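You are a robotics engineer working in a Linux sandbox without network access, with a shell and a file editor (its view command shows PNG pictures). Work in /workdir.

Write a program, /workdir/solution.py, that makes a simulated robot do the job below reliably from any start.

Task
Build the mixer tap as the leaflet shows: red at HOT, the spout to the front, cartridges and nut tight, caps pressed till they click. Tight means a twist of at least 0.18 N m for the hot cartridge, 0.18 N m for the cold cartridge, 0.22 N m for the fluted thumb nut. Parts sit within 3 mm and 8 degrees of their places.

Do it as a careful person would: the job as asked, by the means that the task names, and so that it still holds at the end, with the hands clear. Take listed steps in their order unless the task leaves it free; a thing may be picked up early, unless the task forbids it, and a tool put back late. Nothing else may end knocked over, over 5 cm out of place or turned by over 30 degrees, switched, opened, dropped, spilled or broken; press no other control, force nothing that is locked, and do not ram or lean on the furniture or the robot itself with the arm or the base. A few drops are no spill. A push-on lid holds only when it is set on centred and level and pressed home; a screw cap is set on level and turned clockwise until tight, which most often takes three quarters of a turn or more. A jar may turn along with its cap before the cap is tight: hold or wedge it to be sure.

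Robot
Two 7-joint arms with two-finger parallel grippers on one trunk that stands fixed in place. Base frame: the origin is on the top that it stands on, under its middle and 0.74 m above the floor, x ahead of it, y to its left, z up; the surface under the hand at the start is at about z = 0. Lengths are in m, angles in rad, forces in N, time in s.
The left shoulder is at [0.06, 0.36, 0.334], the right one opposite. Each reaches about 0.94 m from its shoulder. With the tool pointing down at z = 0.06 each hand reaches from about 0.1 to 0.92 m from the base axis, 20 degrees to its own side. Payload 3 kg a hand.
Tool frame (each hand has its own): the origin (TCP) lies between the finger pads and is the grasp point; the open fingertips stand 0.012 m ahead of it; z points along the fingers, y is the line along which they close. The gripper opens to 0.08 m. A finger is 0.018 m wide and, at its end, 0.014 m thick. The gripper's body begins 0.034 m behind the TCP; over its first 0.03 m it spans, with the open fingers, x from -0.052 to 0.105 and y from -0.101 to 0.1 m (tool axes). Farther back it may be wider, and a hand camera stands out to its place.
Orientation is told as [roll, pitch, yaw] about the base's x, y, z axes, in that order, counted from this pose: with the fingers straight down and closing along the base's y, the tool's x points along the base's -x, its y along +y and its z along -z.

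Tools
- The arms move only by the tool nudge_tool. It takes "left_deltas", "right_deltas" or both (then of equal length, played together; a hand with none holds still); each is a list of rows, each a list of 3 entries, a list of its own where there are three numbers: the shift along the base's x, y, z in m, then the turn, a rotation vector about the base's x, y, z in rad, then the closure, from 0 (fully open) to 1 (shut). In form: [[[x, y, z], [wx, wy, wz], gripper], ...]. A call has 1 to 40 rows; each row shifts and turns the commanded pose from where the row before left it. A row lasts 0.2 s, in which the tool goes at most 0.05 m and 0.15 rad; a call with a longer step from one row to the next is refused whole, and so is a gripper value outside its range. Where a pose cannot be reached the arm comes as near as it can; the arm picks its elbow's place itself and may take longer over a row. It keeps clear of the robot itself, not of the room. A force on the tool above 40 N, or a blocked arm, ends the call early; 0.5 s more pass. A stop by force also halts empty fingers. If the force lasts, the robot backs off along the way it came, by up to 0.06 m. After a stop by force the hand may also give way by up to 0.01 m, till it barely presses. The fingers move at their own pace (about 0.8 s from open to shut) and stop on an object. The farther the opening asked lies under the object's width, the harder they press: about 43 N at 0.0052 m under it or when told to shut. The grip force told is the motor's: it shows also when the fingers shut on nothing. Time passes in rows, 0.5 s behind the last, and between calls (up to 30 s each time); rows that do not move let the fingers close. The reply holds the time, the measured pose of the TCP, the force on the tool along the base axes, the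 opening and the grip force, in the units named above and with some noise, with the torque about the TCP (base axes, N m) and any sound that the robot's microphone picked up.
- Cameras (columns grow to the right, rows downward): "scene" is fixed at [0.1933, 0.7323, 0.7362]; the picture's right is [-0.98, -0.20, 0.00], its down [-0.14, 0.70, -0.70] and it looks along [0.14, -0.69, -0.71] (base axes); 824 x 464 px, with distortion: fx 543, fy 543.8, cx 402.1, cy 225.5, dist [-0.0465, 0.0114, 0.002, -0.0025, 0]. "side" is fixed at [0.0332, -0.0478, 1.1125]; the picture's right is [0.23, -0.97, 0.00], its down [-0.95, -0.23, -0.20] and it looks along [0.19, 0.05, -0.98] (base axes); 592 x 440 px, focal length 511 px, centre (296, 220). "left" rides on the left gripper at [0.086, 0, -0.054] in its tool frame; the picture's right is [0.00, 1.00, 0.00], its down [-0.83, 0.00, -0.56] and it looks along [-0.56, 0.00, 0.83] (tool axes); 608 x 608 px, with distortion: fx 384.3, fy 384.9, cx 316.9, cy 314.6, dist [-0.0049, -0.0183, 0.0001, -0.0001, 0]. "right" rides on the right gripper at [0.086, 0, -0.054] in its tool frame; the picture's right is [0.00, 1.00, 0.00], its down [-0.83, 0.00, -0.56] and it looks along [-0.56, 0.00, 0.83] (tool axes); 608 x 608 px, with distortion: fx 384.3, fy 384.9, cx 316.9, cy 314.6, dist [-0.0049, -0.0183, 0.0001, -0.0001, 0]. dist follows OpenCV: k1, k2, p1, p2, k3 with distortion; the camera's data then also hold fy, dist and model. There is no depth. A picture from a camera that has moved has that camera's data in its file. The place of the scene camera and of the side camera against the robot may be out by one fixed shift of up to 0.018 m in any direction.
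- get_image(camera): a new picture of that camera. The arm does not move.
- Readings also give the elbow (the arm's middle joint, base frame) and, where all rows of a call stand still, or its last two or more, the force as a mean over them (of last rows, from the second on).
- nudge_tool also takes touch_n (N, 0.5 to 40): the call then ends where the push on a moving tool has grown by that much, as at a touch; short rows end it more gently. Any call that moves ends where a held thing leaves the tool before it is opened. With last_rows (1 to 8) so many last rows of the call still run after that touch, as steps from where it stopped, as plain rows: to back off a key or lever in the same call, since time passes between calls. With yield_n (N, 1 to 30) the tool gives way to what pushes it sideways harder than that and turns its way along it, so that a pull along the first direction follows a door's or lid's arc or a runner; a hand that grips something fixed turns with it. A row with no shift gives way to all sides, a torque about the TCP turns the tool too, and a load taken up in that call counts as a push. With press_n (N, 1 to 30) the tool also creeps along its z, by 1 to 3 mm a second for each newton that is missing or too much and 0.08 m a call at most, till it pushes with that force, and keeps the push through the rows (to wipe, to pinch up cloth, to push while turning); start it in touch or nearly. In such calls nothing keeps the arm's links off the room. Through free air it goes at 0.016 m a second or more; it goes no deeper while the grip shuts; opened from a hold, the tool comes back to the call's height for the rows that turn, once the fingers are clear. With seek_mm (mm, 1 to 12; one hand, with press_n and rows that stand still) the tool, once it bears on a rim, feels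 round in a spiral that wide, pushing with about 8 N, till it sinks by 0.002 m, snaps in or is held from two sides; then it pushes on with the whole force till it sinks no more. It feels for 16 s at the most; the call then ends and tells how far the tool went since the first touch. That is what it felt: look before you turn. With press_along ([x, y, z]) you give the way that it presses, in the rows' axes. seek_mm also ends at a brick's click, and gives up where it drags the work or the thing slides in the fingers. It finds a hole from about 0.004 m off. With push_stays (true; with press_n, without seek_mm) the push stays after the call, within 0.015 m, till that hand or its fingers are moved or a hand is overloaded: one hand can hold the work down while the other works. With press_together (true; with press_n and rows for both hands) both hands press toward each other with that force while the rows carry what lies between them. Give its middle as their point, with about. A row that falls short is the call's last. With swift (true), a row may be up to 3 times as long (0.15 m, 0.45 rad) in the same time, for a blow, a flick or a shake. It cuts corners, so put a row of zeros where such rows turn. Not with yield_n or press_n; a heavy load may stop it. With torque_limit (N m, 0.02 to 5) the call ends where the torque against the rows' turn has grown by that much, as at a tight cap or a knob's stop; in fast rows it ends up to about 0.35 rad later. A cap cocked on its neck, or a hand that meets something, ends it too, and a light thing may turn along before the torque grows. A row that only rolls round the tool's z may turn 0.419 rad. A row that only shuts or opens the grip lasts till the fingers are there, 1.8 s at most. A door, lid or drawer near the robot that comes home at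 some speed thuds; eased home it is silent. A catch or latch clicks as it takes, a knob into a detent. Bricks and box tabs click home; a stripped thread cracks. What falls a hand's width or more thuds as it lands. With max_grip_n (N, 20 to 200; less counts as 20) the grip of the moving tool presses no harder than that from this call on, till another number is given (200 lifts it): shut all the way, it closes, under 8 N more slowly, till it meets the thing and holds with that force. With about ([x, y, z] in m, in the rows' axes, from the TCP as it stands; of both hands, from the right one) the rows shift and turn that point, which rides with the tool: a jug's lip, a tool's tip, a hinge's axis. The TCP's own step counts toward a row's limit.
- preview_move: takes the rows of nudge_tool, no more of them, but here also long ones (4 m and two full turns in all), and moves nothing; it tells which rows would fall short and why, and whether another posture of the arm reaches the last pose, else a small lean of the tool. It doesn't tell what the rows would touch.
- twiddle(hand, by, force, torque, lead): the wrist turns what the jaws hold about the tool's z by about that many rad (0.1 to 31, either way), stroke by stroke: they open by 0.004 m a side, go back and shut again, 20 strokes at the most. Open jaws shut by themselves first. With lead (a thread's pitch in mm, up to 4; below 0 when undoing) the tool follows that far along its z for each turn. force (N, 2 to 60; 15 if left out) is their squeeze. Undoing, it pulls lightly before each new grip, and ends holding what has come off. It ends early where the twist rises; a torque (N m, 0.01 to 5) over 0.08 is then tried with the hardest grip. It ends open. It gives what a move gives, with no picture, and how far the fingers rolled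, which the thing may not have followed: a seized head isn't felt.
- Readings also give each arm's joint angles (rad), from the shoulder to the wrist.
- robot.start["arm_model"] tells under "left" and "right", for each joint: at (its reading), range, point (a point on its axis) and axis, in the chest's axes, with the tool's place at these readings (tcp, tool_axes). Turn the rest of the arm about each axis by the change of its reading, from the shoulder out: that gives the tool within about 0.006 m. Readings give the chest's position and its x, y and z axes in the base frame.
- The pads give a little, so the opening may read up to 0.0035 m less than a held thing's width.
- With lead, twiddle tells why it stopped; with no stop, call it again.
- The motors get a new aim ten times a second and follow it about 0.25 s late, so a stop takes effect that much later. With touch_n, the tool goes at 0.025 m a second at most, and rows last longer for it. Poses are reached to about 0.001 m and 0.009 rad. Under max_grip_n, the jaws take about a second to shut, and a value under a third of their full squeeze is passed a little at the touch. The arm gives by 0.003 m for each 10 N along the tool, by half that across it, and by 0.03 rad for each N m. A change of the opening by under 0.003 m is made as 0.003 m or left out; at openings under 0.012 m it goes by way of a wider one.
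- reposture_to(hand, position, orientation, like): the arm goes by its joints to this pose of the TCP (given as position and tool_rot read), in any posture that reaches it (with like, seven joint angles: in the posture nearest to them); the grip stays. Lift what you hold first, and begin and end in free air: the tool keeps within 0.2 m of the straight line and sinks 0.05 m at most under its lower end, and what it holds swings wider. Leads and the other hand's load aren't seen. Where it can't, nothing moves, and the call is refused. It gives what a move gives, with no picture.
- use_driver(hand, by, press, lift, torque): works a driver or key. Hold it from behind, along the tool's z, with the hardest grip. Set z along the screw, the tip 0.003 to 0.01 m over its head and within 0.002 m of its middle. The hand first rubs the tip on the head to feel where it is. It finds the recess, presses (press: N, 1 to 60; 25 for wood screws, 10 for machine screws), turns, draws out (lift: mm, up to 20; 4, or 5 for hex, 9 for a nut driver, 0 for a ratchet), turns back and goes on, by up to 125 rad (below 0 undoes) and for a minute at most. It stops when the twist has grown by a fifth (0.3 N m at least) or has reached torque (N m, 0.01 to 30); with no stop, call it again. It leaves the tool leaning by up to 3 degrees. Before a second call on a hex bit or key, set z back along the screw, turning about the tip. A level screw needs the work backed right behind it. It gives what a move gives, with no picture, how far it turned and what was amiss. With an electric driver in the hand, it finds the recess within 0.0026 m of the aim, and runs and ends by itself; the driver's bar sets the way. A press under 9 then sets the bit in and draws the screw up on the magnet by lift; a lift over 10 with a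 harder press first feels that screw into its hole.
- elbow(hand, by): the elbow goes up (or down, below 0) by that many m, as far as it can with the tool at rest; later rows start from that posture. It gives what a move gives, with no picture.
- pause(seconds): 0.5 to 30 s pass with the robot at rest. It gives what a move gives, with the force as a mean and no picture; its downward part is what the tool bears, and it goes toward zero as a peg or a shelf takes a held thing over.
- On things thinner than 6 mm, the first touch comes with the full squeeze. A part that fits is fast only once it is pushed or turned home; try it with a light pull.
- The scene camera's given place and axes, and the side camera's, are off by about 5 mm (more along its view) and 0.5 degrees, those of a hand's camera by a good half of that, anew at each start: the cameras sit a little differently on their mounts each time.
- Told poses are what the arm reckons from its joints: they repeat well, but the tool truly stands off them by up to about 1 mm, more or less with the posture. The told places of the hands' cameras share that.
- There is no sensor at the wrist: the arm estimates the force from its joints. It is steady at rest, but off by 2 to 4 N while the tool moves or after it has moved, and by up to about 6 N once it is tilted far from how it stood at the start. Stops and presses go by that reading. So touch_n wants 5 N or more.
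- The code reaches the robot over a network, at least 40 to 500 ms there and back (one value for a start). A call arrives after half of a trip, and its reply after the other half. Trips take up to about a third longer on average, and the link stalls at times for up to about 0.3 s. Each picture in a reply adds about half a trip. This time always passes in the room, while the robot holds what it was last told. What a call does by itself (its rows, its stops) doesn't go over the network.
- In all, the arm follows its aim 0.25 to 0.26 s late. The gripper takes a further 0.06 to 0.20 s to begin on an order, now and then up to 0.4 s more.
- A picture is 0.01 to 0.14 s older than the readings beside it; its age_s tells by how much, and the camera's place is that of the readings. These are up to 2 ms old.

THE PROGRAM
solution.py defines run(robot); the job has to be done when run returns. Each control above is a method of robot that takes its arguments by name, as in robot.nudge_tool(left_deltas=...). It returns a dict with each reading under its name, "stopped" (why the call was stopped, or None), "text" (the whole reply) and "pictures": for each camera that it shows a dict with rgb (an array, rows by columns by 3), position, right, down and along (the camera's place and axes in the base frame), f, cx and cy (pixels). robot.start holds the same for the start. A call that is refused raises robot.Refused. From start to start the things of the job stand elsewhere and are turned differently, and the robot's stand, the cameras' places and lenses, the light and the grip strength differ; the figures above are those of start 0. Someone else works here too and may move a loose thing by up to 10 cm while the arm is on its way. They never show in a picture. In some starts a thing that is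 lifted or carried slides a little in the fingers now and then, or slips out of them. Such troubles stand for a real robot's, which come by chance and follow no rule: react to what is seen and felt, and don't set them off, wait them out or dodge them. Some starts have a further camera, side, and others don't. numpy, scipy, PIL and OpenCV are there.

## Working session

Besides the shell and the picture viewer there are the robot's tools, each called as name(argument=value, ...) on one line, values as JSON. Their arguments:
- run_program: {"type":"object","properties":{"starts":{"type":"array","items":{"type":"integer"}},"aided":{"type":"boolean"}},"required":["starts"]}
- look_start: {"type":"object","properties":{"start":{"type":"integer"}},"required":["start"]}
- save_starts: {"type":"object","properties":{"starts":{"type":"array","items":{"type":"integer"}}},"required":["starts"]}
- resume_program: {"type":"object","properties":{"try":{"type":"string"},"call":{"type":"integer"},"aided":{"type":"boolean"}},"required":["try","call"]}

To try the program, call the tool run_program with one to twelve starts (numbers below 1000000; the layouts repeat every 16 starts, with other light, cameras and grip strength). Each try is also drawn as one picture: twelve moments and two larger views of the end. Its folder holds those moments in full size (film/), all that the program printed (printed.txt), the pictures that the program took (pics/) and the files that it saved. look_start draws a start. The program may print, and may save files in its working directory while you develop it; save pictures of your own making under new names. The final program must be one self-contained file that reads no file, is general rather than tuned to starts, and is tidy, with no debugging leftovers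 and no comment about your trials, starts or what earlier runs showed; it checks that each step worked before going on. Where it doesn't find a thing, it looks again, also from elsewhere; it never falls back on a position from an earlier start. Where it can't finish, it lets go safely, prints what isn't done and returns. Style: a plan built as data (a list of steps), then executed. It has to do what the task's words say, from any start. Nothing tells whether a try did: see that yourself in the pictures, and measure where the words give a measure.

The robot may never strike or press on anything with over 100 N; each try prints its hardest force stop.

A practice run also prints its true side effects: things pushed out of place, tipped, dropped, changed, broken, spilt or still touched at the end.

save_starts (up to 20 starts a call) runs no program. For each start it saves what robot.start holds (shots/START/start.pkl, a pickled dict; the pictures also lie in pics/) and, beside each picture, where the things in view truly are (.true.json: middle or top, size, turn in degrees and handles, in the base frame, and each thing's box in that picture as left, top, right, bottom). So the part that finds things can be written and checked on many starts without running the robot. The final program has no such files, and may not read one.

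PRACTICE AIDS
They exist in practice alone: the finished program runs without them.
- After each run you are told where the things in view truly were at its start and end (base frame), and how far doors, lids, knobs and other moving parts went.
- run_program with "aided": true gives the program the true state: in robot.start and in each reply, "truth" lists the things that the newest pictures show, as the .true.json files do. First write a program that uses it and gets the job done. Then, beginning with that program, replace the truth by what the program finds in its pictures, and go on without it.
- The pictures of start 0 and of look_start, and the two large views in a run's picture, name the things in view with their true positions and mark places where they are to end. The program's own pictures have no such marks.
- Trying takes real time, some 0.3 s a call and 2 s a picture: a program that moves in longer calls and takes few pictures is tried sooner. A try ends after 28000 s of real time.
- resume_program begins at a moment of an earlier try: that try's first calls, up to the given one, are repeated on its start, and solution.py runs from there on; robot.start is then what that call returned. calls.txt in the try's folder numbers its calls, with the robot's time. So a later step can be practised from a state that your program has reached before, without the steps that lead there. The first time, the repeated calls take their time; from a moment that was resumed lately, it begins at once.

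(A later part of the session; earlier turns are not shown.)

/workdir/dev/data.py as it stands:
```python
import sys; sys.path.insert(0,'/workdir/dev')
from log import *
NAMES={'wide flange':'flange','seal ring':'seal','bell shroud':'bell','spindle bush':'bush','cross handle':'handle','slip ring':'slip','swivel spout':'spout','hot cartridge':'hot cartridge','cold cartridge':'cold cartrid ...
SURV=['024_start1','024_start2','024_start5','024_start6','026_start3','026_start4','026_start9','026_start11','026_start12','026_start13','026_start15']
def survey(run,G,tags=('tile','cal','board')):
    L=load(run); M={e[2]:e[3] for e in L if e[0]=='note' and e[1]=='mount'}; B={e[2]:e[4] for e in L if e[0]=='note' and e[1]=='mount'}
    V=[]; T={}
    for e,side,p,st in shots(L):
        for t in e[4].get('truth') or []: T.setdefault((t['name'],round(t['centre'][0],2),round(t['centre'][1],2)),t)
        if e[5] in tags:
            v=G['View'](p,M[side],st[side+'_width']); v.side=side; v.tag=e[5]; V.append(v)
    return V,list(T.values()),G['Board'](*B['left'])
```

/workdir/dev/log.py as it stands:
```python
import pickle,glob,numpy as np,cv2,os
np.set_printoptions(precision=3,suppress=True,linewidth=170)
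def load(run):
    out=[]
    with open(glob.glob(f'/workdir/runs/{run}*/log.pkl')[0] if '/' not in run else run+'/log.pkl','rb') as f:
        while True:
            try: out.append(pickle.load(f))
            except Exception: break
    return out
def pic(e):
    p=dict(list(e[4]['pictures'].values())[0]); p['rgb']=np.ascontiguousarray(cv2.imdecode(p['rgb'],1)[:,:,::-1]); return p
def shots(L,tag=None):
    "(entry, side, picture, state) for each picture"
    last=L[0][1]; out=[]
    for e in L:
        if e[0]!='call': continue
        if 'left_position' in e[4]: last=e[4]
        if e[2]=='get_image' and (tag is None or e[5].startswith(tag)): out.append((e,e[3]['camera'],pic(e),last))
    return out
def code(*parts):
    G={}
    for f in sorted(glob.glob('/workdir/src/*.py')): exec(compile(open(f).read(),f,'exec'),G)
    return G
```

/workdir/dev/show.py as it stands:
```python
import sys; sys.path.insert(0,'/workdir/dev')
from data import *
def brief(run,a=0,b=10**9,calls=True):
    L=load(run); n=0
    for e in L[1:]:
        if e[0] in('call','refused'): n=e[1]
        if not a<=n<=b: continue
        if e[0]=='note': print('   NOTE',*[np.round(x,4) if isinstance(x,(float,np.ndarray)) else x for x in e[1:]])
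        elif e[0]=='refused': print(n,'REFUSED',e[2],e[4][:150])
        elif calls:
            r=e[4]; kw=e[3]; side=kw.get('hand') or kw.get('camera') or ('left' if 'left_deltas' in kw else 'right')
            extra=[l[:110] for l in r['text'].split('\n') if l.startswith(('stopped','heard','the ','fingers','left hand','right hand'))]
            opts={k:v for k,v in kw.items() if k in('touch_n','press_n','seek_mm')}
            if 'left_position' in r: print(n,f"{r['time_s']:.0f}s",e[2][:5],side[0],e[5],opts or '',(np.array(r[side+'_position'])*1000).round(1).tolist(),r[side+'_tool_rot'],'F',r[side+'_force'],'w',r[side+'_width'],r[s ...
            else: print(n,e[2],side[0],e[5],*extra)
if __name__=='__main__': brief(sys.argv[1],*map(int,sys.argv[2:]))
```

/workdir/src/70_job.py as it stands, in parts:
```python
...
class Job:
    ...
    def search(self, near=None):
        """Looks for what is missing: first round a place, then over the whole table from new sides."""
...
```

```bash
cd /workdir && cat > dev/trouble.py <<'E'
import sys; sys.path.insert(0,'/workdir/dev')
from log import *
for run in sys.argv[1:]:
    L=load(run); n=0; print(run)
    for e in L[1:]:
        if e[0] in('call','refused'): n=e[1]
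        if e[0]=='note' and e[1]=='trouble': print('  ',n,*e[2:])
        if e[0]=='call' and e[4].get('stopped') and 'passed its limit' in e[4]['stopped']: print('  ',n,'FORCE',e[2],e[5],e[4]['stopped'][:90])
E
python dev/trouble.py 029_start{0,1,2,5,6,7,8,9}
```

```text
029_start0
   297 set the handle on the hot seat the handle slipped out of the left hand
   392 FORCE nudge_tool press handle stopped in row 24 (left hand): the force on the tool passed its limit at 40 N (the reading
   396 set the handle on the cold seat no hand can get at the handle
   396 set the handle on the cold seat no hand can get at the handle
   396 set the handle on the cold seat no hand can get at the handle
   396 set the handle on the cold seat no hand can get at the handle
029_start1
   95 set the flange on the cold seat the flange is not where it was
   339 FORCE nudge_tool press handle stopped in row 4 (left hand): the force on the tool passed its limit at 40 N (the readings
029_start2
   68 set the flange on the cold seat the left arm finds no clear way
   79 set the flange on the cold seat the left arm finds no clear way
   104 set the flange on the cold seat the flange slipped out of the right hand
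   296 set the bell on the cold seat the bell slipped out of the right hand
   368 set the bell on the cold seat no bell is to be seen
   402 set the bell on the cold seat no bell is to be seen
   436 set the bell on the cold seat no bell is to be seen
029_start5
   98 set the flange on the cold seat the jaws did not close on the flange as they should
   191 FORCE twiddle tighten the force on the tool passed its limit at 72 N (the readings are from after the stop); the
   192 FORCE nudge_tool tighten stopped in row 1 (left hand): the force on the tool passed its limit at 49 N (the readings
   193 FORCE twiddle tighten the force on the tool passed its limit at 92 N (the readings are from after the stop); the
   194 FORCE nudge_tool tighten stopped in row 1 (left hand): the force on the tool passed its limit at 65 N (the readings
   195 FORCE twiddle tighten the force on the tool passed its limit at 58 N (the readings are from after the stop); the
   196 FORCE nudge_tool tighten stopped in row 1 (left hand): the force on the tool passed its limit at 56 N (the readings
   197 FORCE twiddle tighten the force on the tool passed its limit at 58 N (the readings are from after the stop); the
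   198 FORCE nudge_tool tighten stopped in row 1 (left hand): the force on the tool passed its limit at 47 N (the readings
   199 FORCE twiddle tighten the force on the tool passed its limit at 48 N (the readings are from after the stop); the
   200 FORCE nudge_tool tighten stopped in row 1 (left hand): the force on the tool passed its limit at 79 N (the readings
   201 FORCE twiddle tighten the force on the tool passed its limit at 40 N (the readings are from after the stop); the
   202 FORCE nudge_tool tighten stopped in row 1 (left hand): the force on the tool passed its limit at 105 N (the reading
   204 FORCE nudge_tool tighten stopped in row 1 (left hand): the force on the tool passed its limit at 166 N (the reading
   204 tighten the part on the hot seat the hot cartridge does not come tight
   328 set the bush on the cold seat there is no free place on the table
   328 set the bush on the cold seat there is no free place on the table
   328 set the bush on the cold seat there is no free place on the table
   328 set the bush on the cold seat there is no free place on the table
029_start6
   168 FORCE nudge_tool insert hot cartridge stopped in row 6 (right hand): the force on the tool passed its limit at 40 N (the reading
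029_start7
   316 FORCE nudge_tool press handle stopped in row 1 (left hand): the force on the tool passed its limit at 40 N (the readings
   522 tighten the part on the middle seat the nut does not come tight
029_start8
   319 set the handle on the hot seat the jaws did not close on the handle as they should
029_start9
   55 set the flange on the hot seat the flange slipped out of the right hand
   167 FORCE nudge_tool seek hot cartridge stopped in row 2 (left hand): the force on the tool passed its limit at 50 N (the readings
   168 FORCE nudge_tool seek hot cartridge stopped in row 2 (left hand): the force on the tool passed its limit at 46 N (the readings
   168 set the hot cartridge on the hot seat the hot cartridge did not go onto its place
   169 FORCE nudge_tool seek hot cartridge stopped in row 3 (left hand): the force on the tool passed its limit at 44 N (the readings
   169 set the hot cartridge on the hot seat the hot cartridge slipped out of the left hand
   243 set the hot cartridge on the hot seat no hot cartridge is to be seen
   277 set the hot cartridge on the hot seat no hot cartridge is to be seen
```

```bash
cd /workdir && python dev/held.py 029_start{0,1,2,5,6,7,8,9} | awk '/^029/{print;next} {print}' | python -c "
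import sys,re
for l in sys.stdin:
    m=re.search(r'moved \[(.*?)\] tilt (\d+)->(\d+)',l)
    if not m: print(l.strip()); continue
    v=[float(x) for x in m[1].split()]
    if max(map(abs,v))>1.7 or int(m[3])>1: print(l.rstrip())
"
```

```text
029_start0
029_start1
029_start2
029_start5
029_start6
029_start7
 300 handle         grip [-0.1 -0.4  6.6] moved [0.4 0.2 3.2] tilt 0->4 fit d [0.8 0.  2.4] dlean -0.01 lean 0.00 sc 0.33
029_start8
 368 handle         grip [0.6 0.1 6.9] moved [-0.3 -0.1 -0.4] tilt 1->5 fit d [-1.7  0.   1.5] dlean -0.07 lean 0.00 sc 0.25
 511 slip ring      grip [-3.1  0.2 10.8] moved [-0.2 -0.5  2.2] tilt 0->0 fit d [-6.9  0.   3.9] dlean 0.14 lean 0.35 sc 0.33
029_start9
 119 seal           grip [-7.3 -0.4  9.5] moved [-1.9  0.4  1.2] tilt 0->1 fit d [-3.4  0.   2.8] dlean 0.12 lean 0.65 sc 0.36
 161 hot cartridge  grip [-0.  -0.7  0.6] moved [-1.   0.9  1.2] tilt 0->2 fit d [-2.   0.   1.4] dlean 0.04 lean 0.50 sc 0.33
```

```bash
cd /workdir && python dev/show.py 029_start5 168 208 | cut -c1-330 | grep -v "NOTE grip\|NOTE hover"; python - <<'E'
import sys; sys.path.insert(0,'dev')
from log import *
L=load('029_start5')
for e in L:
    if e[0]=='call' and e[1] in (189,191): print(e[3],e[4]['text'])
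E
```

```text
168 357s nudge l pre hot cartridge  [189.0, 460.5, 78.7] [-0.002, 0.801, 0.679] F [2.6, 0.7, 1.1] w 0.0359 0.0
169 360s nudge l pre hot cartridge {'touch_n': 6} [188.7, 460.8, 34.8] [-0.002, 0.801, 0.679] F [2.9, -0.6, 0.9] w 0.0359 0.1
170 362s nudge l pre hot cartridge  [188.6, 460.7, 34.9] [-0.002, 0.801, 0.679] F [3.1, -0.6, 1.0] w 0.0246 28.2
171 get_image l grip hot cartridge
172 364s nudge l grip hot cartridge  [189.0, 460.9, 89.9] [-0.002, 0.8, 0.679] F [0.9, -1.1, 0.4] w 0.0246 28.3
173 366s nudge l grip hot cartridge  [188.1, 462.6, 160.1] [-0.002, 0.8, 0.679] F [1.2, 1.9, -1.1] w 0.0246 28.5
174 369s repos l grip hot cartridge  [370.7, 247.3, 160.1] [-0.005, 0.801, -0.014] F [2.0, -0.9, -1.0] w 0.0246 27.8
175 preview_move l grip hot cartridge
176 371s nudge l grip hot cartridge  [371.0, 248.1, 91.6] [-0.003, 0.801, -0.012] F [1.1, -0.1, 0.9] w 0.0246 28.0
177 get_image l hover hot cartridge
178 373s nudge l hover hot cartridge  [371.2, 248.2, 85.3] [-0.003, 0.803, -0.012] F [0.0, 0.9, 1.4] w 0.0246 28.2
179 376s nudge l insert hot cartridge {'touch_n': 6} [371.3, 247.7, 75.0] [-0.003, 0.801, -0.012] F [2.0, 0.3, 2.1] w 0.0243 27.5 stopped in row 6 (left hand): the force on the tool changed by as much as was asked; the commanded pose now li
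   NOTE in hot cartridge 0.0461 0.045
180 377s nudge l insert hot cartridge  [371.3, 247.7, 75.0] [-0.003, 0.801, -0.012] F [2.1, 0.4, 1.5] w 0.0375 0.1
181 378s nudge l insert hot cartridge  [370.8, 247.6, 114.2] [-0.004, 0.8, -0.012] F [0.8, 0.5, 1.7] w 0.0375 0.1
182 get_image l done hot cartridge
183 381s nudge l done hot cartridge  [371.0, 247.8, 160.4] [-0.002, 0.8, -0.011] F [1.9, -1.5, -0.4] w 0.0375 0.1
   NOTE done hot cartridge [0.369 0.248 0.045] [0.369 0.248 0.051] 0.0 0.3192
   NOTE step tighten the part on the hot seat
184 382s nudge l done hot cartridge  [371.0, 247.7, 160.0] [-0.002, 0.801, -0.012] F [1.8, -1.5, -0.6] w 0.0413 0.0
185 385s repos l done hot cartridge  [369.1, 248.0, 160.0] [0.003, 0.002, 1.038] F [-0.5, 0.5, -0.5] w 0.0413 0.1
186 preview_move l done hot cartridge
187 387s nudge l tighten  [368.9, 247.8, 102.1] [-0.002, 0.0, 1.038] F [-0.7, 0.0, 0.0] w 0.0413 0.0
188 390s nudge l tighten {'touch_n': 6} [369.3, 247.8, 72.6] [-0.002, 0.0, 1.038] F [-0.8, 2.1, -1.9] w 0.0413 0.1
189 422s twidd l tighten  [369.6, 247.3, 70.6] [0.003, -0.003, -2.094] F [0.2, 0.7, -1.3] w 0.0386 0.2 fingers rolled: 9.407
   NOTE twiddle hot cartridge 9.407 0.0428
190 423s nudge l tighten  [368.9, 247.4, 70.4] [0.0, 0.005, -2.094] F [0.5, 0.2, -1.7] w 0.0386 0.0
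191 441s twidd l tighten  [371.1, 247.0, 75.4] [-0.005, -0.007, 2.753] F [0.0, -1.1, 0.4] w 0.0232 14.7 stopped: the force on the tool passed its limit at 72 N (the readings are from after the stop); the commanded  fingers rolled: 4.276
   NOTE twiddle hot cartridge 4.276 0.0417
192 442s nudge l tighten  [374.9, 247.8, 74.9] [-0.002, 0.005, 2.761] F [-0.4, 0.8, 0.0] w 0.0329 0.0 stopped in row 1 (left hand): the force on the tool passed its limit at 49 N (the readings are from after the 
193 458s twidd l tighten  [365.2, 250.0, 86.2] [-0.009, -0.002, -1.768] F [-7.0, 0.8, 18.2] w 0.027 0.0 stopped: the force on the tool passed its limit at 92 N (the readings are from after the stop); the commanded  fingers rolled: 0.925
   NOTE twiddle hot cartridge 0.925 0.0415
194 459s nudge l tighten  [364.6, 250.2, 86.2] [-0.009, -0.002, -1.769] F [1.2, 0.4, 1.2] w 0.027 0.1 stopped in row 1 (left hand): the force on the tool passed its limit at 65 N (the readings are from after the 
195 462s twidd l tighten  [370.0, 249.2, 86.2] [-0.005, -0.002, -1.768] F [-5.1, -0.1, 11.3] w 0.0078 16.4 stopped: the force on the tool passed its limit at 58 N (the readings are from after the stop); the commanded  fingers rolled: 0.0
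   NOTE twiddle hot cartridge 0.0 0.0415
196 463s nudge l tighten  [369.5, 249.2, 86.4] [-0.009, -0.003, -1.766] F [6.4, -1.6, -2.4] w 0.0089 2.3 stopped in row 1 (left hand): the force on the tool passed its limit at 56 N (the readings are from after the 
197 465s twidd l tighten  [370.1, 249.3, 86.2] [-0.005, -0.003, -1.765] F [-1.2, -1.0, -0.5] w 0.0078 20.5 stopped: the force on the tool passed its limit at 58 N (the readings are from after the stop); the commanded  fingers rolled: 0.0
   NOTE twiddle hot cartridge 0.0 0.0415
198 467s nudge l tighten  [370.2, 249.2, 86.2] [-0.005, -0.005, -1.765] F [0.3, -0.1, -0.1] w 0.0119 0.1 stopped in row 1 (left hand): the force on the tool passed its limit at 47 N (the readings are from after the 
199 470s twidd l tighten  [370.4, 249.2, 86.2] [-0.003, -0.005, -1.974] F [-0.1, 0.4, -1.0] w 0.0078 22.1 stopped: the force on the tool passed its limit at 48 N (the readings are from after the stop); the commanded  fingers rolled: 0.192
   NOTE twiddle hot cartridge 0.192 0.0415
200 472s nudge l tighten  [371.4, 248.4, 86.1] [-0.003, -0.003, -1.967] F [-0.8, -2.1, 7.2] w 0.0119 0.1 stopped in row 1 (left hand): the force on the tool passed its limit at 79 N (the readings are from after the 
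201 478s twidd l tighten  [370.9, 247.5, 86.6] [0.0, 0.0, 2.885] F [-1.0, -0.6, -0.7] w 0.0078 20.8 stopped: the force on the tool passed its limit at 40 N (the readings are from after the stop); the commanded  fingers rolled: 1.082
   NOTE twiddle hot cartridge 1.082 0.0412
202 479s nudge l tighten  [371.5, 246.8, 85.9] [-0.002, 0.0, 2.887] F [-1.0, -1.2, 0.5] w 0.0119 0.0 stopped in row 1 (left hand): the force on the tool passed its limit at 105 N (the readings are from after the
203 518s twidd l tighten  [369.2, 248.8, 87.5] [0.0, -0.007, 2.903] F [-0.7, -0.1, -1.0] w 0.0149 0.2 fingers rolled: 9.407
   NOTE twiddle hot cartridge 9.407 0.041
204 519s nudge l tighten  [370.2, 247.7, 85.3] [-0.002, -0.005, 2.902] F [-1.5, -0.3, 2.6] w 0.0149 0.0 stopped in row 1 (left hand): the force on the tool passed its limit at 166 N (the readings are from after the
   NOTE trouble tighten the part on the hot seat the hot cartridge does not come tight
205 520s nudge l tighten  [370.2, 247.7, 85.2] [-0.002, -0.005, 2.902] F [-0.3, -0.7, -1.6] w 0.023 0.1
206 522s nudge l tighten  [370.3, 247.5, 160.1] [-0.002, -0.002, 2.903] F [-0.3, 2.2, -1.0] w 0.023 0.0
207 524s nudge l tighten  [370.3, 247.6, 159.6] [-0.002, -0.004, 2.903] F [-0.6, 2.0, -0.9] w 0.041 0.0
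208 531s repos l tighten  [369.1, 248.0, 160.3] [0.0, -0.002, 1.036] F [0.1, -0.5, -1.3] w 0.041 0.0
{'hand': 'left', 'by': 9.4, 'force': 20, 'torque': 0.32, 'lead': 1.5} time_s: 422.1
left_position: [0.3696, 0.2473, 0.0706]
left_tool_rot: [0.003, -0.003, -2.094]
left_force: [0.2, 0.7, -1.3]
left_mean force: [0.17, 0.72, -1.12]
left_ft_torque: [0.15, -0.13, 0.06]
left_width: 0.0386
left_grip_force: 0.2
left_joint angles: [-0.255, 0.073, 0.538, 2.925, -0.222, 0.154, -1.595]
left_elbow: [0.1619, 0.343, 0.644]
right_position: [0.4399, -0.36, 0.6542]
right_tool_rot: [0.004, 0.002, 0.0]
right_force: [-0.7, 0.7, 0.2]
right_mean force: [-0.71, 0.65, 0.2]
right_ft_torque: [-0.06, -0.05, -0.21]
right_width: 0.0605
right_grip_force: 0.0
right_joint angles: [-0.023, -0.389, 0.014, 1.625, 0.009, 1.908, -0.007]
right_elbow: [0.0171, -0.358, 0.658]
chest position: [-0.0002, -0.0, 0.3341]
chest axes: [[1.0, 0.0, 0.0], [0.0, 1.0, 0.0], [0.0, 0.0, 1.0]]
fingers rolled: 9.407
strokes: 4
{'hand': 'left', 'by': 9.4, 'force': 20, 'torque': 0.32, 'lead': 1.5} time_s: 441.0
left_position: [0.3711, 0.247, 0.0754]
left_tool_rot: [-0.005, -0.007, 2.753]
left_force: [0.0, -1.1, 0.4]
left_ft_torque: [-0.04, -0.17, 0.05]
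left_width: 0.0232
left_grip_force: 14.7
left_joint angles: [-0.705, 0.084, 0.951, 2.909, -0.382, 0.204, -2.911]
left_elbow: [0.1602, 0.3569, 0.6449]
right_position: [0.44, -0.3599, 0.6541]
right_tool_rot: [0.004, 0.002, 0.0]
right_force: [-0.4, 1.1, -0.1]
right_ft_torque: [-0.13, 0.02, 0.02]
right_width: 0.0605
right_grip_force: 0.0
right_joint angles: [-0.023, -0.387, 0.014, 1.625, 0.009, 1.908, -0.007]
right_elbow: [0.0171, -0.358, 0.658]
chest position: [-0.0002, -0.0, 0.3341]
chest axes: [[1.0, 0.0, 0.0], [0.0, 1.0, 0.0], [0.0, 0.0, 1.0]]
stops so far: 1, the hardest at 72 N
stopped: the force on the tool passed its limit at 72 N (the readings are from after the stop); the commanded pose is now the measured one
fingers rolled: 4.276
strokes: 3
```

```bash
cd /workdir && python - <<'E'
import sys; sys.path.insert(0,'dev')
from log import *
L=load('029_start5'); print(L[0][1]['arm_model']['left']['range'])
for run in ['029_start%d'%i for i in (0,1,2,5,6,7,8)]+['028_start3','028_start4']:
    L=load(run); print(run)
    for e in L:
        if e[0]=='call' and e[2]=='twiddle' and not (run=='029_start5' and 191<e[1]<204):
            r=e[4]; s=e[3]['hand']; t=r['text'].split('\n')
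            print(' ',e[1],s[0],int(r['time_s']),(np.array(r[s+'_position'])*1000).round(1),r[s+'_tool_rot'][2],np.round(r[s+'_joint angles'],1),r[s+'_width'],[l[:42] for l in t if l.startswith(('stopped','fingers','heard'))])
E
```

```text
[[-2.86234, 2.86234], [-1.72788, 1.72788], [-2.86234, 2.86234], [0.10472, 3.03687], [-2.86234, 2.86234], [-0.57596, 3.12414], [-3.64774, 2.07694]]
029_start0
  161 r 322 [369.3  48.5  69.1] 0.031 [ 1.1  0.4 -0.2  2.3  0.1  0.4  0.8] 0.0387 ['fingers rolled: 9.407']
  163 r 372 [369.6  48.2  67.8] 1.11 [ 0.9  0.4  0.   2.3 -0.   0.4 -0.2] 0.0384 ['fingers rolled: 8.674', 'stopped: the twist at the wrist rose to th']
  194 r 448 [ 369.6 -107.9   70.6] 0.381 [ 1.1  0.2 -0.3  2.7  0.2  0.3  0.1] 0.0384 ['fingers rolled: 9.407']
  196 r 498 [ 369.9 -107.6   68.4] 0.422 [ 1.   0.2 -0.3  2.7  0.2  0.3  0.1] 0.0387 ['fingers rolled: 8.622', 'stopped: the twist at the wrist rose to th']
029_start1
  188 l 371 [320.2 147.8  69. ] -3.119 [ 0.3  0.1  0.3  2.9 -0.2  0.2 -2.3] 0.0387 ['fingers rolled: 9.407']
  190 l 420 [320.4 148.2  68.9] -2.089 [ 0.   0.1  0.6  2.9 -0.3  0.2 -1.2] 0.039 ['fingers rolled: 8.762', 'stopped: the twist at the wrist rose to th']
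  221 l 494 [320.4  -8.1  69.7] -3.122 [ 0.2  0.4  0.7  2.5 -0.6  0.4 -1.7] 0.0387 ['fingers rolled: 9.407']
  223 l 542 [320.8  -8.1  67.5] -3.093 [ 0.1  0.4  0.7  2.5 -0.7  0.4 -1.6] 0.0387 ['fingers rolled: 8.639', 'stopped: the twist at the wrist rose to th']
  532 l 1082 [320.2  70.  103.8] -2.6 [ 0.6  0.   0.3  2.8 -0.   0.3 -1.7] 0.0506 ['fingers rolled: 9.407']
  534 l 1125 [320.2  69.9 102.1] -2.578 [ 0.4  0.1  0.4  2.8 -0.1  0.3 -1.7] 0.0506 ['fingers rolled: 9.407']
  536 l 1167 [320.1  69.7 100.7] -2.555 [ 0.3  0.1  0.5  2.8 -0.1  0.3 -1.7] 0.0506 ['fingers rolled: 9.407']
  538 l 1211 [319.8  70.   98.6] -2.524 [ 0.3  0.1  0.5  2.8 -0.1  0.3 -1.6] 0.0506 ['fingers rolled: 9.407']
  540 l 1264 [319.4  69.6  98.9] -2.278 [ 0.3  0.1  0.5  2.8 -0.1  0.3 -1.4] 0.0515 ['fingers rolled: 6.981', 'stopped: the twist at the wrist rose to th']
029_start2
  224 r 440 [370.2  48.   70. ] 0.365 [ 1.1  0.4 -0.1  2.3  0.1  0.4  0.5] 0.0387 ['fingers rolled: 9.407']
  226 r 489 [370.2  48.6  67.2] 1.426 [ 0.8  0.4  0.1  2.3 -0.1  0.4 -0.4] 0.0387 ['fingers rolled: 8.657', 'stopped: the twist at the wrist rose to th']
  257 r 573 [ 369.7 -107.6   69.7] -0.323 [ 1.1  0.2 -0.3  2.7  0.2  0.3  0.8] 0.0387 ['fingers rolled: 9.407']
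  259 r 623 [ 370.  -108.1   66.8] 0.745 [ 0.9  0.2 -0.2  2.7  0.1  0.2 -0.1] 0.0387 ['fingers rolled: 8.674', 'stopped: the twist at the wrist rose to th']
029_start5
  189 l 422 [369.6 247.3  70.6] -2.094 [-0.3  0.1  0.5  2.9 -0.2  0.2 -1.6] 0.0386 ['fingers rolled: 9.407']
  191 l 441 [371.1 247.   75.4] 2.753 [-0.7  0.1  1.   2.9 -0.4  0.2 -2.9] 0.0232 ['stopped: the force on the tool passed its ', 'fingers rolled: 4.276']
  212 l 591 [369.7 247.5  70.2] -2.07 [-0.3  0.1  0.5  2.9 -0.2  0.2 -1.6] 0.0402 ['fingers rolled: 7.226', 'stopped: the twist at the wrist rose to th']
  243 l 681 [369.4  91.7  70.5] -2.441 [ 0.1  0.2  0.5  2.7 -0.4  0.3 -1.4] 0.0383 ['fingers rolled: 9.407']
  245 l 729 [369.9  92.1  68.7] -2.398 [ 0.   0.3  0.6  2.7 -0.5  0.3 -1.3] 0.0386 ['fingers rolled: 8.779', 'stopped: the twist at the wrist rose to th']
029_start6
  179 r 333 [ 370.1 -151.    70.3] -1.366 [ 1.1  0.2 -0.5  2.8  0.3  0.2  1.7] 0.0388 ['fingers rolled: 9.407']
  181 r 380 [ 370.1 -151.6   67.5] -0.295 [ 0.9  0.2 -0.3  2.8  0.2  0.2  0.8] 0.0388 ['fingers rolled: 8.587', 'stopped: the twist at the wrist rose to th']
  213 l 467 [ 370.2 -308.    69.2] -2.072 [ 1.   0.9  0.2  1.3 -0.2  0.9 -0.8] 0.0385 ['fingers rolled: 9.407']
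  215 l 507 [ 369.8 -308.9   67.7] -2.053 [ 0.9  1.   0.3  1.3 -0.3  0.9 -0.8] 0.0388 ['fingers rolled: 9.407']
  217 l 520 [ 370.5 -307.6   68.6] -2.203 [ 0.9  1.   0.3  1.3 -0.3  0.9 -0.9] 0.0385 ['fingers rolled: 0.035', 'stopped: the twist at the wrist rose to th']
  527 r 1049 [ 369.4 -229.6  104. ] 0.211 [ 0.2 -0.1  0.2  2.9  0.1  0.3  0.1] 0.0508 ['fingers rolled: 9.407']
  529 r 1090 [ 370.3 -229.7  102.1] 0.234 [ 0.2 -0.1  0.2  2.9  0.1  0.3  0.1] 0.0508 ['fingers rolled: 9.407']
  531 r 1132 [ 369.6 -230.1  100.4] 0.257 [ 0.2 -0.1  0.2  2.9  0.1  0.3  0.1] 0.0508 ['fingers rolled: 9.407']
  533 r 1192 [ 370.5 -229.4   97.1] 0.792 [ 0.2 -0.   0.2  2.9  0.   0.3 -0.4] 0.0504 ['fingers rolled: 9.407']
  535 r 1254 [ 370.2 -229.8   98.9] 1.463 [ 0.3 -0.1  0.1  2.9  0.   0.3 -1.1] 0.0514 ['fingers rolled: 8.43', 'stopped: the twist at the wrist rose to th']
029_start7
  160 r 288 [369.9  48.1  69.4] 0.728 [ 1.1  0.4 -0.1  2.3  0.1  0.4  0.1] 0.0386 ['fingers rolled: 9.407']
  162 r 336 [369.9  47.8  68.1] 0.756 [ 1.   0.4 -0.   2.3  0.   0.4  0.1] 0.0384 ['fingers rolled: 8.622', 'stopped: the twist at the wrist rose to th']
  194 l 412 [ 370.3 -107.8   70.6] -3.107 [ 0.3  0.6  0.6  2.1 -0.6  0.6 -1.7] 0.0384 ['fingers rolled: 9.407']
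  196 l 460 [ 370.2 -108.3   66.4] -2.035 [ 0.5  0.6  0.5  2.1 -0.5  0.6 -0.7] 0.0389 ['fingers rolled: 8.657', 'stopped: the twist at the wrist rose to th']
  507 l 979 [370.2 -30.6 104.7] 1.608 [-0.   0.4  0.8  2.4 -0.6  0.6 -3.3] 0.0506 ['fingers rolled: 9.407']
  509 l 1021 [369.9 -29.7 101.9] 1.628 [-0.1  0.5  1.   2.3 -0.8  0.6 -3.2] 0.0506 ['fingers rolled: 9.407']
  511 l 1062 [370.1 -29.8  99.8] 1.649 [-0.2  0.6  1.   2.3 -0.8  0.7 -3.2] 0.0506 ['fingers rolled: 9.407']
  513 l 1102 [369.9 -29.7  98.7] 1.669 [-0.2  0.6  1.   2.3 -0.9  0.7 -3.1] 0.0504 ['fingers rolled: 9.407']
  515 l 1168 [370.7 -30.8 101.1] -0.759 [ 0.5  0.3  0.4  2.4 -0.2  0.5  0.3] 0.0509 ['fingers rolled: 8.709']
  517 l 1213 [371.1 -30.2 101.3] 2.41 [-0.1  0.5  0.9  2.4 -0.7  0.6 -2.5] 0.0506 ['fingers rolled: 9.407']
  519 l 1272 [369.7 -29.8 101.6] -0.716 [ 0.5  0.3  0.4  2.4 -0.2  0.5  0.4] 0.0511 ['fingers rolled: 9.407']
  521 l 1309 [369.  -28.9 102.1] 2.449 [-0.1  0.5  0.9  2.4 -0.7  0.6 -2.4] 0.0514 ['fingers rolled: 9.407']
  531 l 1364 [370.1 -30.  100.4] -2.466 [ 0.5  0.3  0.4  2.4 -0.3  0.5 -1.4] 0.0514 ['fingers rolled: 7.086', 'stopped: the twist at the wrist rose to th']
029_start8
  176 l 332 [370.3 197.7  69.9] -3.112 [-0.2  0.1  0.6  2.8 -0.4  0.2 -2.4] 0.0386 ['fingers rolled: 9.407']
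  178 l 381 [370.2 197.8  67.3] -2.079 [-0.2  0.1  0.5  2.9 -0.3  0.2 -1.4] 0.0382 ['fingers rolled: 8.674', 'stopped: the twist at the wrist rose to th']
  209 l 457 [370.   41.5  69.8] -3.117 [ 0.   0.4  0.7  2.5 -0.6  0.4 -1.9] 0.0386 ['fingers rolled: 9.407']
  211 l 505 [369.9  41.4  66.6] -2.054 [ 0.2  0.3  0.5  2.6 -0.5  0.3 -0.9] 0.039 ['fingers rolled: 8.762', 'stopped: the twist at the wrist rose to th']
  546 l 1120 [369.7 119.8 103.9] 2.828 [ 0.4  0.1  0.3  2.8 -0.   0.3 -2.8] 0.0515 ['fingers rolled: 9.407']
  548 l 1161 [370.1 119.5 102.8] 2.84 [ 0.2  0.1  0.4  2.8 -0.1  0.3 -2.7] 0.0515 ['fingers rolled: 9.407']
  550 l 1202 [369.8 119.8  98.8] 2.866 [ 0.1  0.1  0.5  2.8 -0.1  0.3 -2.7] 0.0515 ['fingers rolled: 9.407']
  552 l 1245 [370.5 119.2 100. ] 2.878 [-0.4  0.1  1.   2.7 -0.3  0.3 -2.5] 0.0515 ['fingers rolled: 9.407']
  554 l 1273 [370.  119.7  99.7] 2.845 [-0.3  0.1  0.9  2.7 -0.3  0.3 -2.6] 0.0503 ['fingers rolled: 3.281', 'stopped: the twist at the wrist rose to th']
028_start3
  160 r 321 [370.3 148.2  69.5] 0.014 [ 1.   0.6  0.   2.  -0.   0.5  1. ] 0.0386 ['fingers rolled: 9.407']
  162 r 378 [370.  148.   69.1] 2.095 [ 0.6  0.6  0.4  2.  -0.4  0.6 -0.8] 0.0383 ['fingers rolled: 8.692', 'stopped: the twist at the wrist rose to th']
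  193 r 461 [369.7  -7.8  70.4] 0.017 [ 1.   0.3 -0.1  2.5  0.1  0.3  0.8] 0.0386 ['fingers rolled: 9.407']
  195 r 510 [370.1  -8.4  66.2] 1.047 [ 0.7  0.3  0.1  2.5 -0.1  0.3 -0.2] 0.0392 ['fingers rolled: 8.674', 'stopped: the twist at the wrist rose to th']
028_start4
  162 r 288 [370.1  48.2  69.6] -0.68 [ 1.2  0.4 -0.3  2.3  0.3  0.4  1.4] 0.0387 ['fingers rolled: 9.407']
  164 r 328 [370.4  48.   67.5] -0.662 [ 1.2  0.4 -0.3  2.3  0.2  0.4  1.4] 0.0387 ['fingers rolled: 9.407']
  166 r 342 [370.   48.3  68.5] -1.127 [ 1.3  0.4 -0.3  2.3  0.3  0.4  1.8] 0.0385 ['fingers rolled: 0.192', 'stopped: the twist at the wrist rose to th']
  197 r 413 [ 370.  -108.    70.1] 0.026 [ 1.1  0.2 -0.3  2.7  0.2  0.3  0.5] 0.0387 ['fingers rolled: 9.407']
  199 r 462 [ 370.1 -108.4   66.7] 1.073 [ 0.8  0.2 -0.1  2.7  0.1  0.2 -0.5] 0.0387 ['fingers rolled: 8.657', 'stopped: the twist at the wrist rose to th']
```

```bash
cd /workdir && python - <<'E'
import sys; sys.path.insert(0,'dev')
from log import *
for run in ['029_start%d'%i for i in (0,1,2,5,6,7,8,9)]:
    L=load(run); print(run, 'grip',max(max(e[4].get('left_grip_force',0),e[4].get('right_grip_force',0)) for e in L if e[0]=='call'))
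    s=''
    for e in L:
        if e[0]!='note': continue
        if e[1]=='in': s+=f'\n {e[2]:14s} in {e[3]*1e3:.1f}/{e[4]*1e3:.1f}'
        if e[1]=='done': s+=f' seen {e[4][2]*1e3:.1f}/{e[3][2]*1e3:.0f} yaw {e[5]:.2f} sc {e[6]:.2f}'
        if e[1]=='tight': s+=f' | tight {e[3]*1e3:.1f} seen {e[4]*1e3:.1f} sc {e[5]:.2f}'
        if e[1]=='press': s+=f' | press {e[3]*1e3:.1f} {e[4]}'
    if run[-1] in '1678': print(s)
E
```

```text
029_start0 grip 43.6
029_start1 grip 30.8

 flange         in 23.8/24.0 seen 23.7/24 yaw 0.00 sc 0.35
 flange         in 24.1/24.0 seen 25.0/24 yaw 0.00 sc 0.34
 seal           in 45.8/46.0 seen 47.2/46 yaw 0.00 sc 0.42
 seal           in 45.8/46.0 seen 43.1/46 yaw 0.00 sc 0.41
 hot cartridge  in 45.6/45.0 seen 48.5/45 yaw 0.00 sc 0.30 | tight 41.0 seen 40.8 sc 0.34
 cold cartridge in 45.9/45.0 seen 45.8/45 yaw 0.00 sc 0.24 | tight 41.0 seen 40.2 sc 0.30
 bell           in 33.9/34.0 seen 34.2/34 yaw 0.00 sc 0.34
 bell           in 34.0/34.0 seen 33.3/34 yaw 0.00 sc 0.41
 bush           in 76.8/77.0 seen 76.7/77 yaw 0.00 sc 0.30
 bush           in 76.8/77.0 seen 76.1/77 yaw 0.00 sc 0.31
 handle         in 81.4/85.0 seen 79.0/85 yaw 0.06 sc 0.32 | press 77.5 []
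 handle         in 85.7/85.0 seen 86.6/85 yaw -0.01 sc 0.32 | press 77.4 []
 red cap        in 92.5/93.0 seen 93.2/93 yaw 0.00 sc 0.33 | press 92.1 ['heard: snap']
 blue cap       in 92.9/93.0 seen 92.4/93 yaw 0.00 sc 0.31 | press 92.0 ['heard: snap']
 slip ring      in 70.9/71.3 seen 47.7/40 yaw 0.00 sc 0.34
 spout          in 45.5/45.0 seen 45.7/45 yaw 0.02 sc 0.31
 slip ring      in 77.7/77.0 seen 78.4/77 yaw 0.00 sc 0.47
 nut            in 89.6/88.9 seen 89.1/89 yaw 0.00 sc 0.37 | tight 82.0 seen 81.9 sc 0.36
029_start2 grip 36.5
029_start5 grip 28.6
029_start6 grip 25.6

 flange         in 24.0/24.0 seen 24.0/24 yaw 0.00 sc 0.30
 flange         in 23.6/24.0 seen 23.9/24 yaw 0.00 sc 0.31
 seal           in 46.6/46.0 seen 46.1/46 yaw 0.00 sc 0.38
 cold cartridge in 0.0/0.0
 seal           in 46.2/46.0 seen 46.0/46 yaw 0.00 sc 0.35
 hot cartridge  in 46.4/45.0 seen 44.8/45 yaw 0.00 sc 0.23 | tight 41.0 seen 41.6 sc 0.28
 cold cartridge in 45.4/45.0 seen 45.8/45 yaw 0.00 sc 0.29 | tight 41.0 seen 41.0 sc 0.26
 bell           in 33.9/34.0 seen 33.9/34 yaw 0.00 sc 0.34
 bell           in 33.6/34.0 seen 33.4/34 yaw 0.00 sc 0.32
 bush           in 76.8/77.0 seen 77.1/77 yaw 0.00 sc 0.30
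 bush           in 76.7/77.0 seen 77.7/77 yaw 0.00 sc 0.31
 handle         in 81.0/85.0 seen 77.3/85 yaw -0.03 sc 0.31 | press 77.1 []
 handle         in 81.2/85.0 seen 86.5/85 yaw 0.01 sc 0.28 | press 77.0 []
 red cap        in 92.3/93.0 seen 81.4/93 yaw 0.00 sc 0.30 | press 91.3 ['heard: snap']
 blue cap       in 92.8/93.0 seen 94.4/93 yaw 0.00 sc 0.28 | press 91.5 ['heard: snap']
 slip ring      in 51.1/50.4 seen 38.5/40 yaw 0.00 sc 0.27
 spout          in 45.7/45.0 seen 45.4/45 yaw -0.06 sc 0.33
 slip ring      in 78.6/77.0 seen 77.5/77 yaw 0.00 sc 0.44
 nut            in 89.6/88.9 seen 91.0/89 yaw 0.00 sc 0.26 | tight 82.0 seen 82.0 sc 0.24
029_start7 grip 31.7

 flange         in 24.0/24.0 seen 25.1/24 yaw 0.00 sc 0.32
 flange         in 23.8/24.0 seen 24.6/24 yaw 0.00 sc 0.31
 seal           in 46.7/46.0 seen 46.1/46 yaw 0.00 sc 0.41
 seal           in 46.0/46.0 seen 45.8/46 yaw 0.00 sc 0.39
 hot cartridge  in 45.9/45.0 seen 44.9/45 yaw 0.00 sc 0.27 | tight 41.0 seen 41.5 sc 0.27
 cold cartridge in 45.6/45.0 seen 45.8/45 yaw 0.00 sc 0.27 | tight 41.0 seen 40.5 sc 0.27
 bell           in 33.9/34.0 seen 33.8/34 yaw 0.00 sc 0.31
 bell           in 33.9/34.0 seen 34.0/34 yaw 0.00 sc 0.30
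 bush           in 77.2/77.0 seen 77.4/77 yaw 0.00 sc 0.30
 bush           in 77.0/77.0 seen 78.2/77 yaw 0.00 sc 0.37
 handle         in 86.3/85.0 seen 82.4/85 yaw 0.02 sc 0.36 | press 77.4 []
 handle         in 85.5/85.0 seen 86.2/85 yaw 0.00 sc 0.36 | press 77.4 []
 red cap        in 93.0/93.0 seen 81.3/93 yaw 0.00 sc 0.27 | press 91.9 ['heard: snap']
 blue cap       in 92.3/93.0 seen 82.2/93 yaw 0.00 sc 0.32 | press 91.7 ['heard: snap']
 slip ring      in 51.3/50.4 seen 40.1/40 yaw 0.00 sc 0.33
 spout          in 45.6/45.0 seen 46.2/45 yaw 0.01 sc 0.32
 slip ring      in 77.9/77.0 seen 78.0/77 yaw 0.00 sc 0.40
 nut            in 89.5/88.9 seen 90.3/89 yaw 0.00 sc 0.38 | tight 82.0 seen 81.7 sc 0.33
029_start8 grip 27.8

 flange         in 23.8/24.0 seen 25.1/24 yaw 0.00 sc 0.34
 flange         in 24.2/24.0 seen 24.7/24 yaw 0.00 sc 0.28
 seal           in 46.1/46.0 seen 40.0/46 yaw 0.00 sc 0.37
 seal           in 46.5/46.0 seen 46.7/46 yaw 0.00 sc 0.36
 hot cartridge  in 46.2/45.0 seen 48.7/45 yaw 0.00 sc 0.31 | tight 41.0 seen 41.5 sc 0.23
 cold cartridge in 45.6/45.0 seen 45.6/45 yaw 0.00 sc 0.23 | tight 41.0 seen 41.6 sc 0.23
 bell           in 33.8/34.0 seen 35.0/34 yaw 0.00 sc 0.26
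 bell           in 33.9/34.0 seen 34.4/34 yaw 0.00 sc 0.27
 bush           in 77.0/77.0 seen 77.7/77 yaw 0.00 sc 0.29
 bush           in 78.3/77.0 seen 76.7/77 yaw 0.00 sc 0.27
 handle         in 87.0/85.0 seen 76.3/85 yaw 0.01 sc 0.26 | press 77.6 []
 handle         in 84.9/85.0 seen 85.5/85 yaw -0.09 sc 0.32 | press 77.3 []
 red cap        in 92.9/93.0 seen 82.3/93 yaw 0.00 sc 0.33 | press 92.0 ['heard: snap']
 blue cap       in 92.5/93.0 seen 80.8/93 yaw 0.00 sc 0.25 | press 91.8 ['heard: snap']
 slip ring      in 70.3/71.3 seen 41.1/40 yaw 0.00 sc 0.40
 spout          in 45.7/45.0 seen 46.0/45 yaw 0.00 sc 0.34
 slip ring      in 78.3/77.0 seen 78.8/77 yaw 0.00 sc 0.46
 nut            in 89.7/88.9 seen 93.8/89 yaw 0.00 sc 0.27 | tight 82.0 seen 81.3 sc 0.31
029_start9 grip 25.5
```

```bash
cd /workdir && (python dev/show.py 029_start0 293 300; echo; python dev/show.py 029_start2 101 106; echo;  python dev/show.py 029_start2 288 297; echo; python dev/show.py 029_start9 52 56; echo;  python dev/show.py 029_start9 160 171 ) | grep -v "NOTE grip\|NOTE hover\|preview" | cut -c1-250
```

```text
293 659s nudge l pre handle  [123.9, 137.4, 20.5] [-0.004, 0.802, -0.217] F [-0.4, -0.1, 0.2] w 0.0252 42.8
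294 get_image l grip handle
295 660s nudge l grip handle  [123.7, 138.0, 74.6] [-0.002, 0.802, -0.217] F [-0.6, 0.0, -2.5] w 0.0252 43.0
296 662s nudge l grip handle  [125.7, 139.0, 160.2] [-0.003, 0.801, -0.216] F [0.7, -0.1, -2.5] w 0.0252 43.1
297 664s repos l grip handle  [289.6, 62.1, 170.2] [-0.03, 0.785, -0.642] F [-0.4, 0.0, -1.1] w 0.0 33.2 stopped (left hand): the held thing left the tool; the commanded pose is now the measured one
   NOTE trouble set the handle on the hot seat the handle slipped out of the left hand
298 665s repos l tile  [303.8, 57.5, 269.5] [0.002, 0.499, -0.31] F [0.2, -0.7, -1.8] w 0.0 33.3
299 get_image l tile
300 668s repos l tile  [288.7, 72.9, 210.7] [0.0, 0.354, -1.521] F [2.0, 0.7, 0.5] w 0.0 33.5

101 get_image r grip flange
102 203s nudge r grip flange  [119.7, -42.1, 68.1] [0.001, -0.002, 2.882] F [-0.7, 0.9, 0.3] w 0.0502 36.2
103 205s nudge r grip flange  [119.6, -41.9, 159.6] [0.001, -0.002, 2.883] F [-0.2, -0.2, 0.5] w 0.0502 36.0
104 206s repos r grip flange  [189.7, -40.0, 162.0] [0.002, -0.001, 2.431] F [-0.7, 0.3, 0.2] w 0.0 14.1 heard: thud stopped (right hand): the held thing left the tool; the commanded pose is now the measured one
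   NOTE trouble set the flange on the cold seat the flange slipped out of the right hand
105 208s repos r tile  [195.3, -64.8, 269.0] [-0.002, 0.346, 1.782] F [-1.4, 1.4, -0.6] w 0.0 25.8
106 get_image r tile

288 670s nudge r done bell {'touch_n': 8} [512.9, 22.8, 96.0] [-0.002, 0.0, -2.62] F [0.0, -0.4, 0.1] w 0.0611 0.1
289 get_image r pre bell
   NOTE pre bell [0.513 0.022 0.   ] 0.0 [0.514 0.022 0.   ] 0.0 0.5783 0.96
290 671s nudge r pre bell  [514.4, 21.9, 71.9] [-0.002, 0.0, -2.62] F [-0.3, -0.4, 1.0] w 0.0611 0.0
291 674s nudge r pre bell {'touch_n': 6} [514.0, 21.6, 41.1] [-0.002, 0.0, -2.62] F [-0.3, -0.3, 0.7] w 0.0611 0.0
292 675s nudge r pre bell  [513.9, 21.6, 41.1] [-0.002, 0.0, -2.62] F [-0.2, -0.1, 0.7] w 0.0391 36.0
293 get_image r grip bell
294 677s nudge r grip bell  [514.0, 21.7, 95.7] [-0.002, -0.002, -2.62] F [-0.7, -0.3, -1.1] w 0.0391 36.2
295 678s nudge r grip bell  [512.9, 22.5, 160.0] [-0.002, 0.0, -2.62] F [0.3, -0.5, -0.1] w 0.0391 35.7
296 681s repos r grip bell  [428.5, -55.5, 169.9] [-0.007, 0.003, 2.592] F [-0.2, -0.6, 0.4] w 0.0 20.4 heard: thud, thud stopped (right hand): the held thing left the tool; the commanded pose is now the measured one
   NOTE trouble set the bell on the cold seat the bell slipped out of the right hand
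297 684s repos r tile  [432.6, -42.2, 269.4] [-0.002, 0.499, 1.29] F [-2.6, -0.5, -0.6] w 0.0 19.8

52 109s nudge r pre flange {'touch_n': 6} [380.0, 299.2, 13.3] [0.0, 0.003, 2.36] F [1.2, 1.3, -0.2] w 0.0721 0.0
53 111s nudge r pre flange  [380.0, 299.1, 13.2] [0.0, 0.003, 2.36] F [1.3, 1.3, 0.1] w 0.0508 25.1
54 get_image r grip flange
55 113s nudge r grip flange  [380.2, 299.4, 69.0] [0.0, 0.002, 2.36] F [0.5, 0.0, -1.6] w 0.0129 0.2 stopped in row 3 (right hand): the held thing left the tool; the commanded pose is now the measured one
   NOTE trouble set the flange on the hot seat the flange slipped out of the right hand
56 114s nudge r grip flange  [380.2, 299.2, 68.7] [0.002, 0.002, 2.36] F [0.4, -0.3, -1.7] w 0.0211 0.1

160 302s nudge l grip hot cartridge  [368.8, 147.8, 92.0] [0.003, 0.499, -0.698] F [1.4, -0.8, 1.3] w 0.0245 24.1
161 get_image l hover hot cartridge
162 304s nudge l hover hot cartridge  [368.9, 147.8, 84.6] [0.003, 0.501, -0.698] F [-0.6, -1.7, 0.6] w 0.0245 25.1
163 306s nudge l insert hot cartridge {'touch_n': 6} [370.0, 148.1, 76.2] [0.001, 0.501, -0.698] F [0.0, -1.6, 1.5] w 0.0241 24.9 stopped in row 6 (left hand): the force on the tool changed by as much as was asked; the commanded pose now li
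164 308s nudge l insert hot cartridge {'touch_n': 9} [370.0, 148.1, 76.2] [0.002, 0.501, -0.696] F [0.2, -1.7, 1.5] w 0.0241 25.2 stopped in row 3 (left hand): the force on the tool changed by as much as was asked; the commanded pose now li
165 313s nudge l seek hot cartridge {'press_n': 10, 'seek_mm': 4} [369.9, 148.2, 76.2] [0.0, 0.489, -0.71] F [-1.0, -0.8, 3.4] w 0.0241 24.8 the left tool went since the first touch: [-0.0001, 0.0001, 0.0] stopped in row 3 (left hand): it sank and be
166 315s nudge l seek hot cartridge {'touch_n': 9} [369.9, 148.2, 76.2] [0.0, 0.489, -0.71] F [-0.8, -0.8, 3.6] w 0.0241 24.6 stopped in row 2 (left hand): the force on the tool changed by as much as was asked; the commanded pose now li
   NOTE in hot cartridge 0.0477 0.045
167 316s nudge l seek hot cartridge  [368.6, 149.2, 81.3] [0.0, 0.49, -0.71] F [0.4, -1.1, 0.0] w 0.023 24.6 stopped in row 2 (left hand): the force on the tool passed its limit at 50 N (the readings are from after the 
168 317s nudge l seek hot cartridge  [367.9, 150.2, 86.1] [0.0, 0.49, -0.71] F [0.2, -0.2, 0.3] w 0.0228 24.8 stopped in row 2 (left hand): the force on the tool passed its limit at 46 N (the readings are from after the 
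   NOTE trouble set the hot cartridge on the hot seat the hot cartridge did not go onto its place
169 318s nudge l seek hot cartridge  [366.7, 151.0, 108.4] [0.0, 0.49, -0.71] F [0.5, -0.2, -1.7] w 0.0071 25.3 stopped in row 3 (left hand): the force on the tool passed its limit at 44 N (the readings are from after the 
   NOTE trouble set the hot cartridge on the hot seat the hot cartridge slipped out of the left hand
170 320s nudge l seek hot cartridge  [366.7, 151.0, 108.4] [0.0, 0.49, -0.71] F [0.3, 0.0, -0.6] w 0.0151 0.1
171 322s nudge l seek hot cartridge  [366.5, 151.2, 160.8] [0.0, 0.489, -0.711] F [1.3, -1.7, -0.9] w 0.0151 0.0
```

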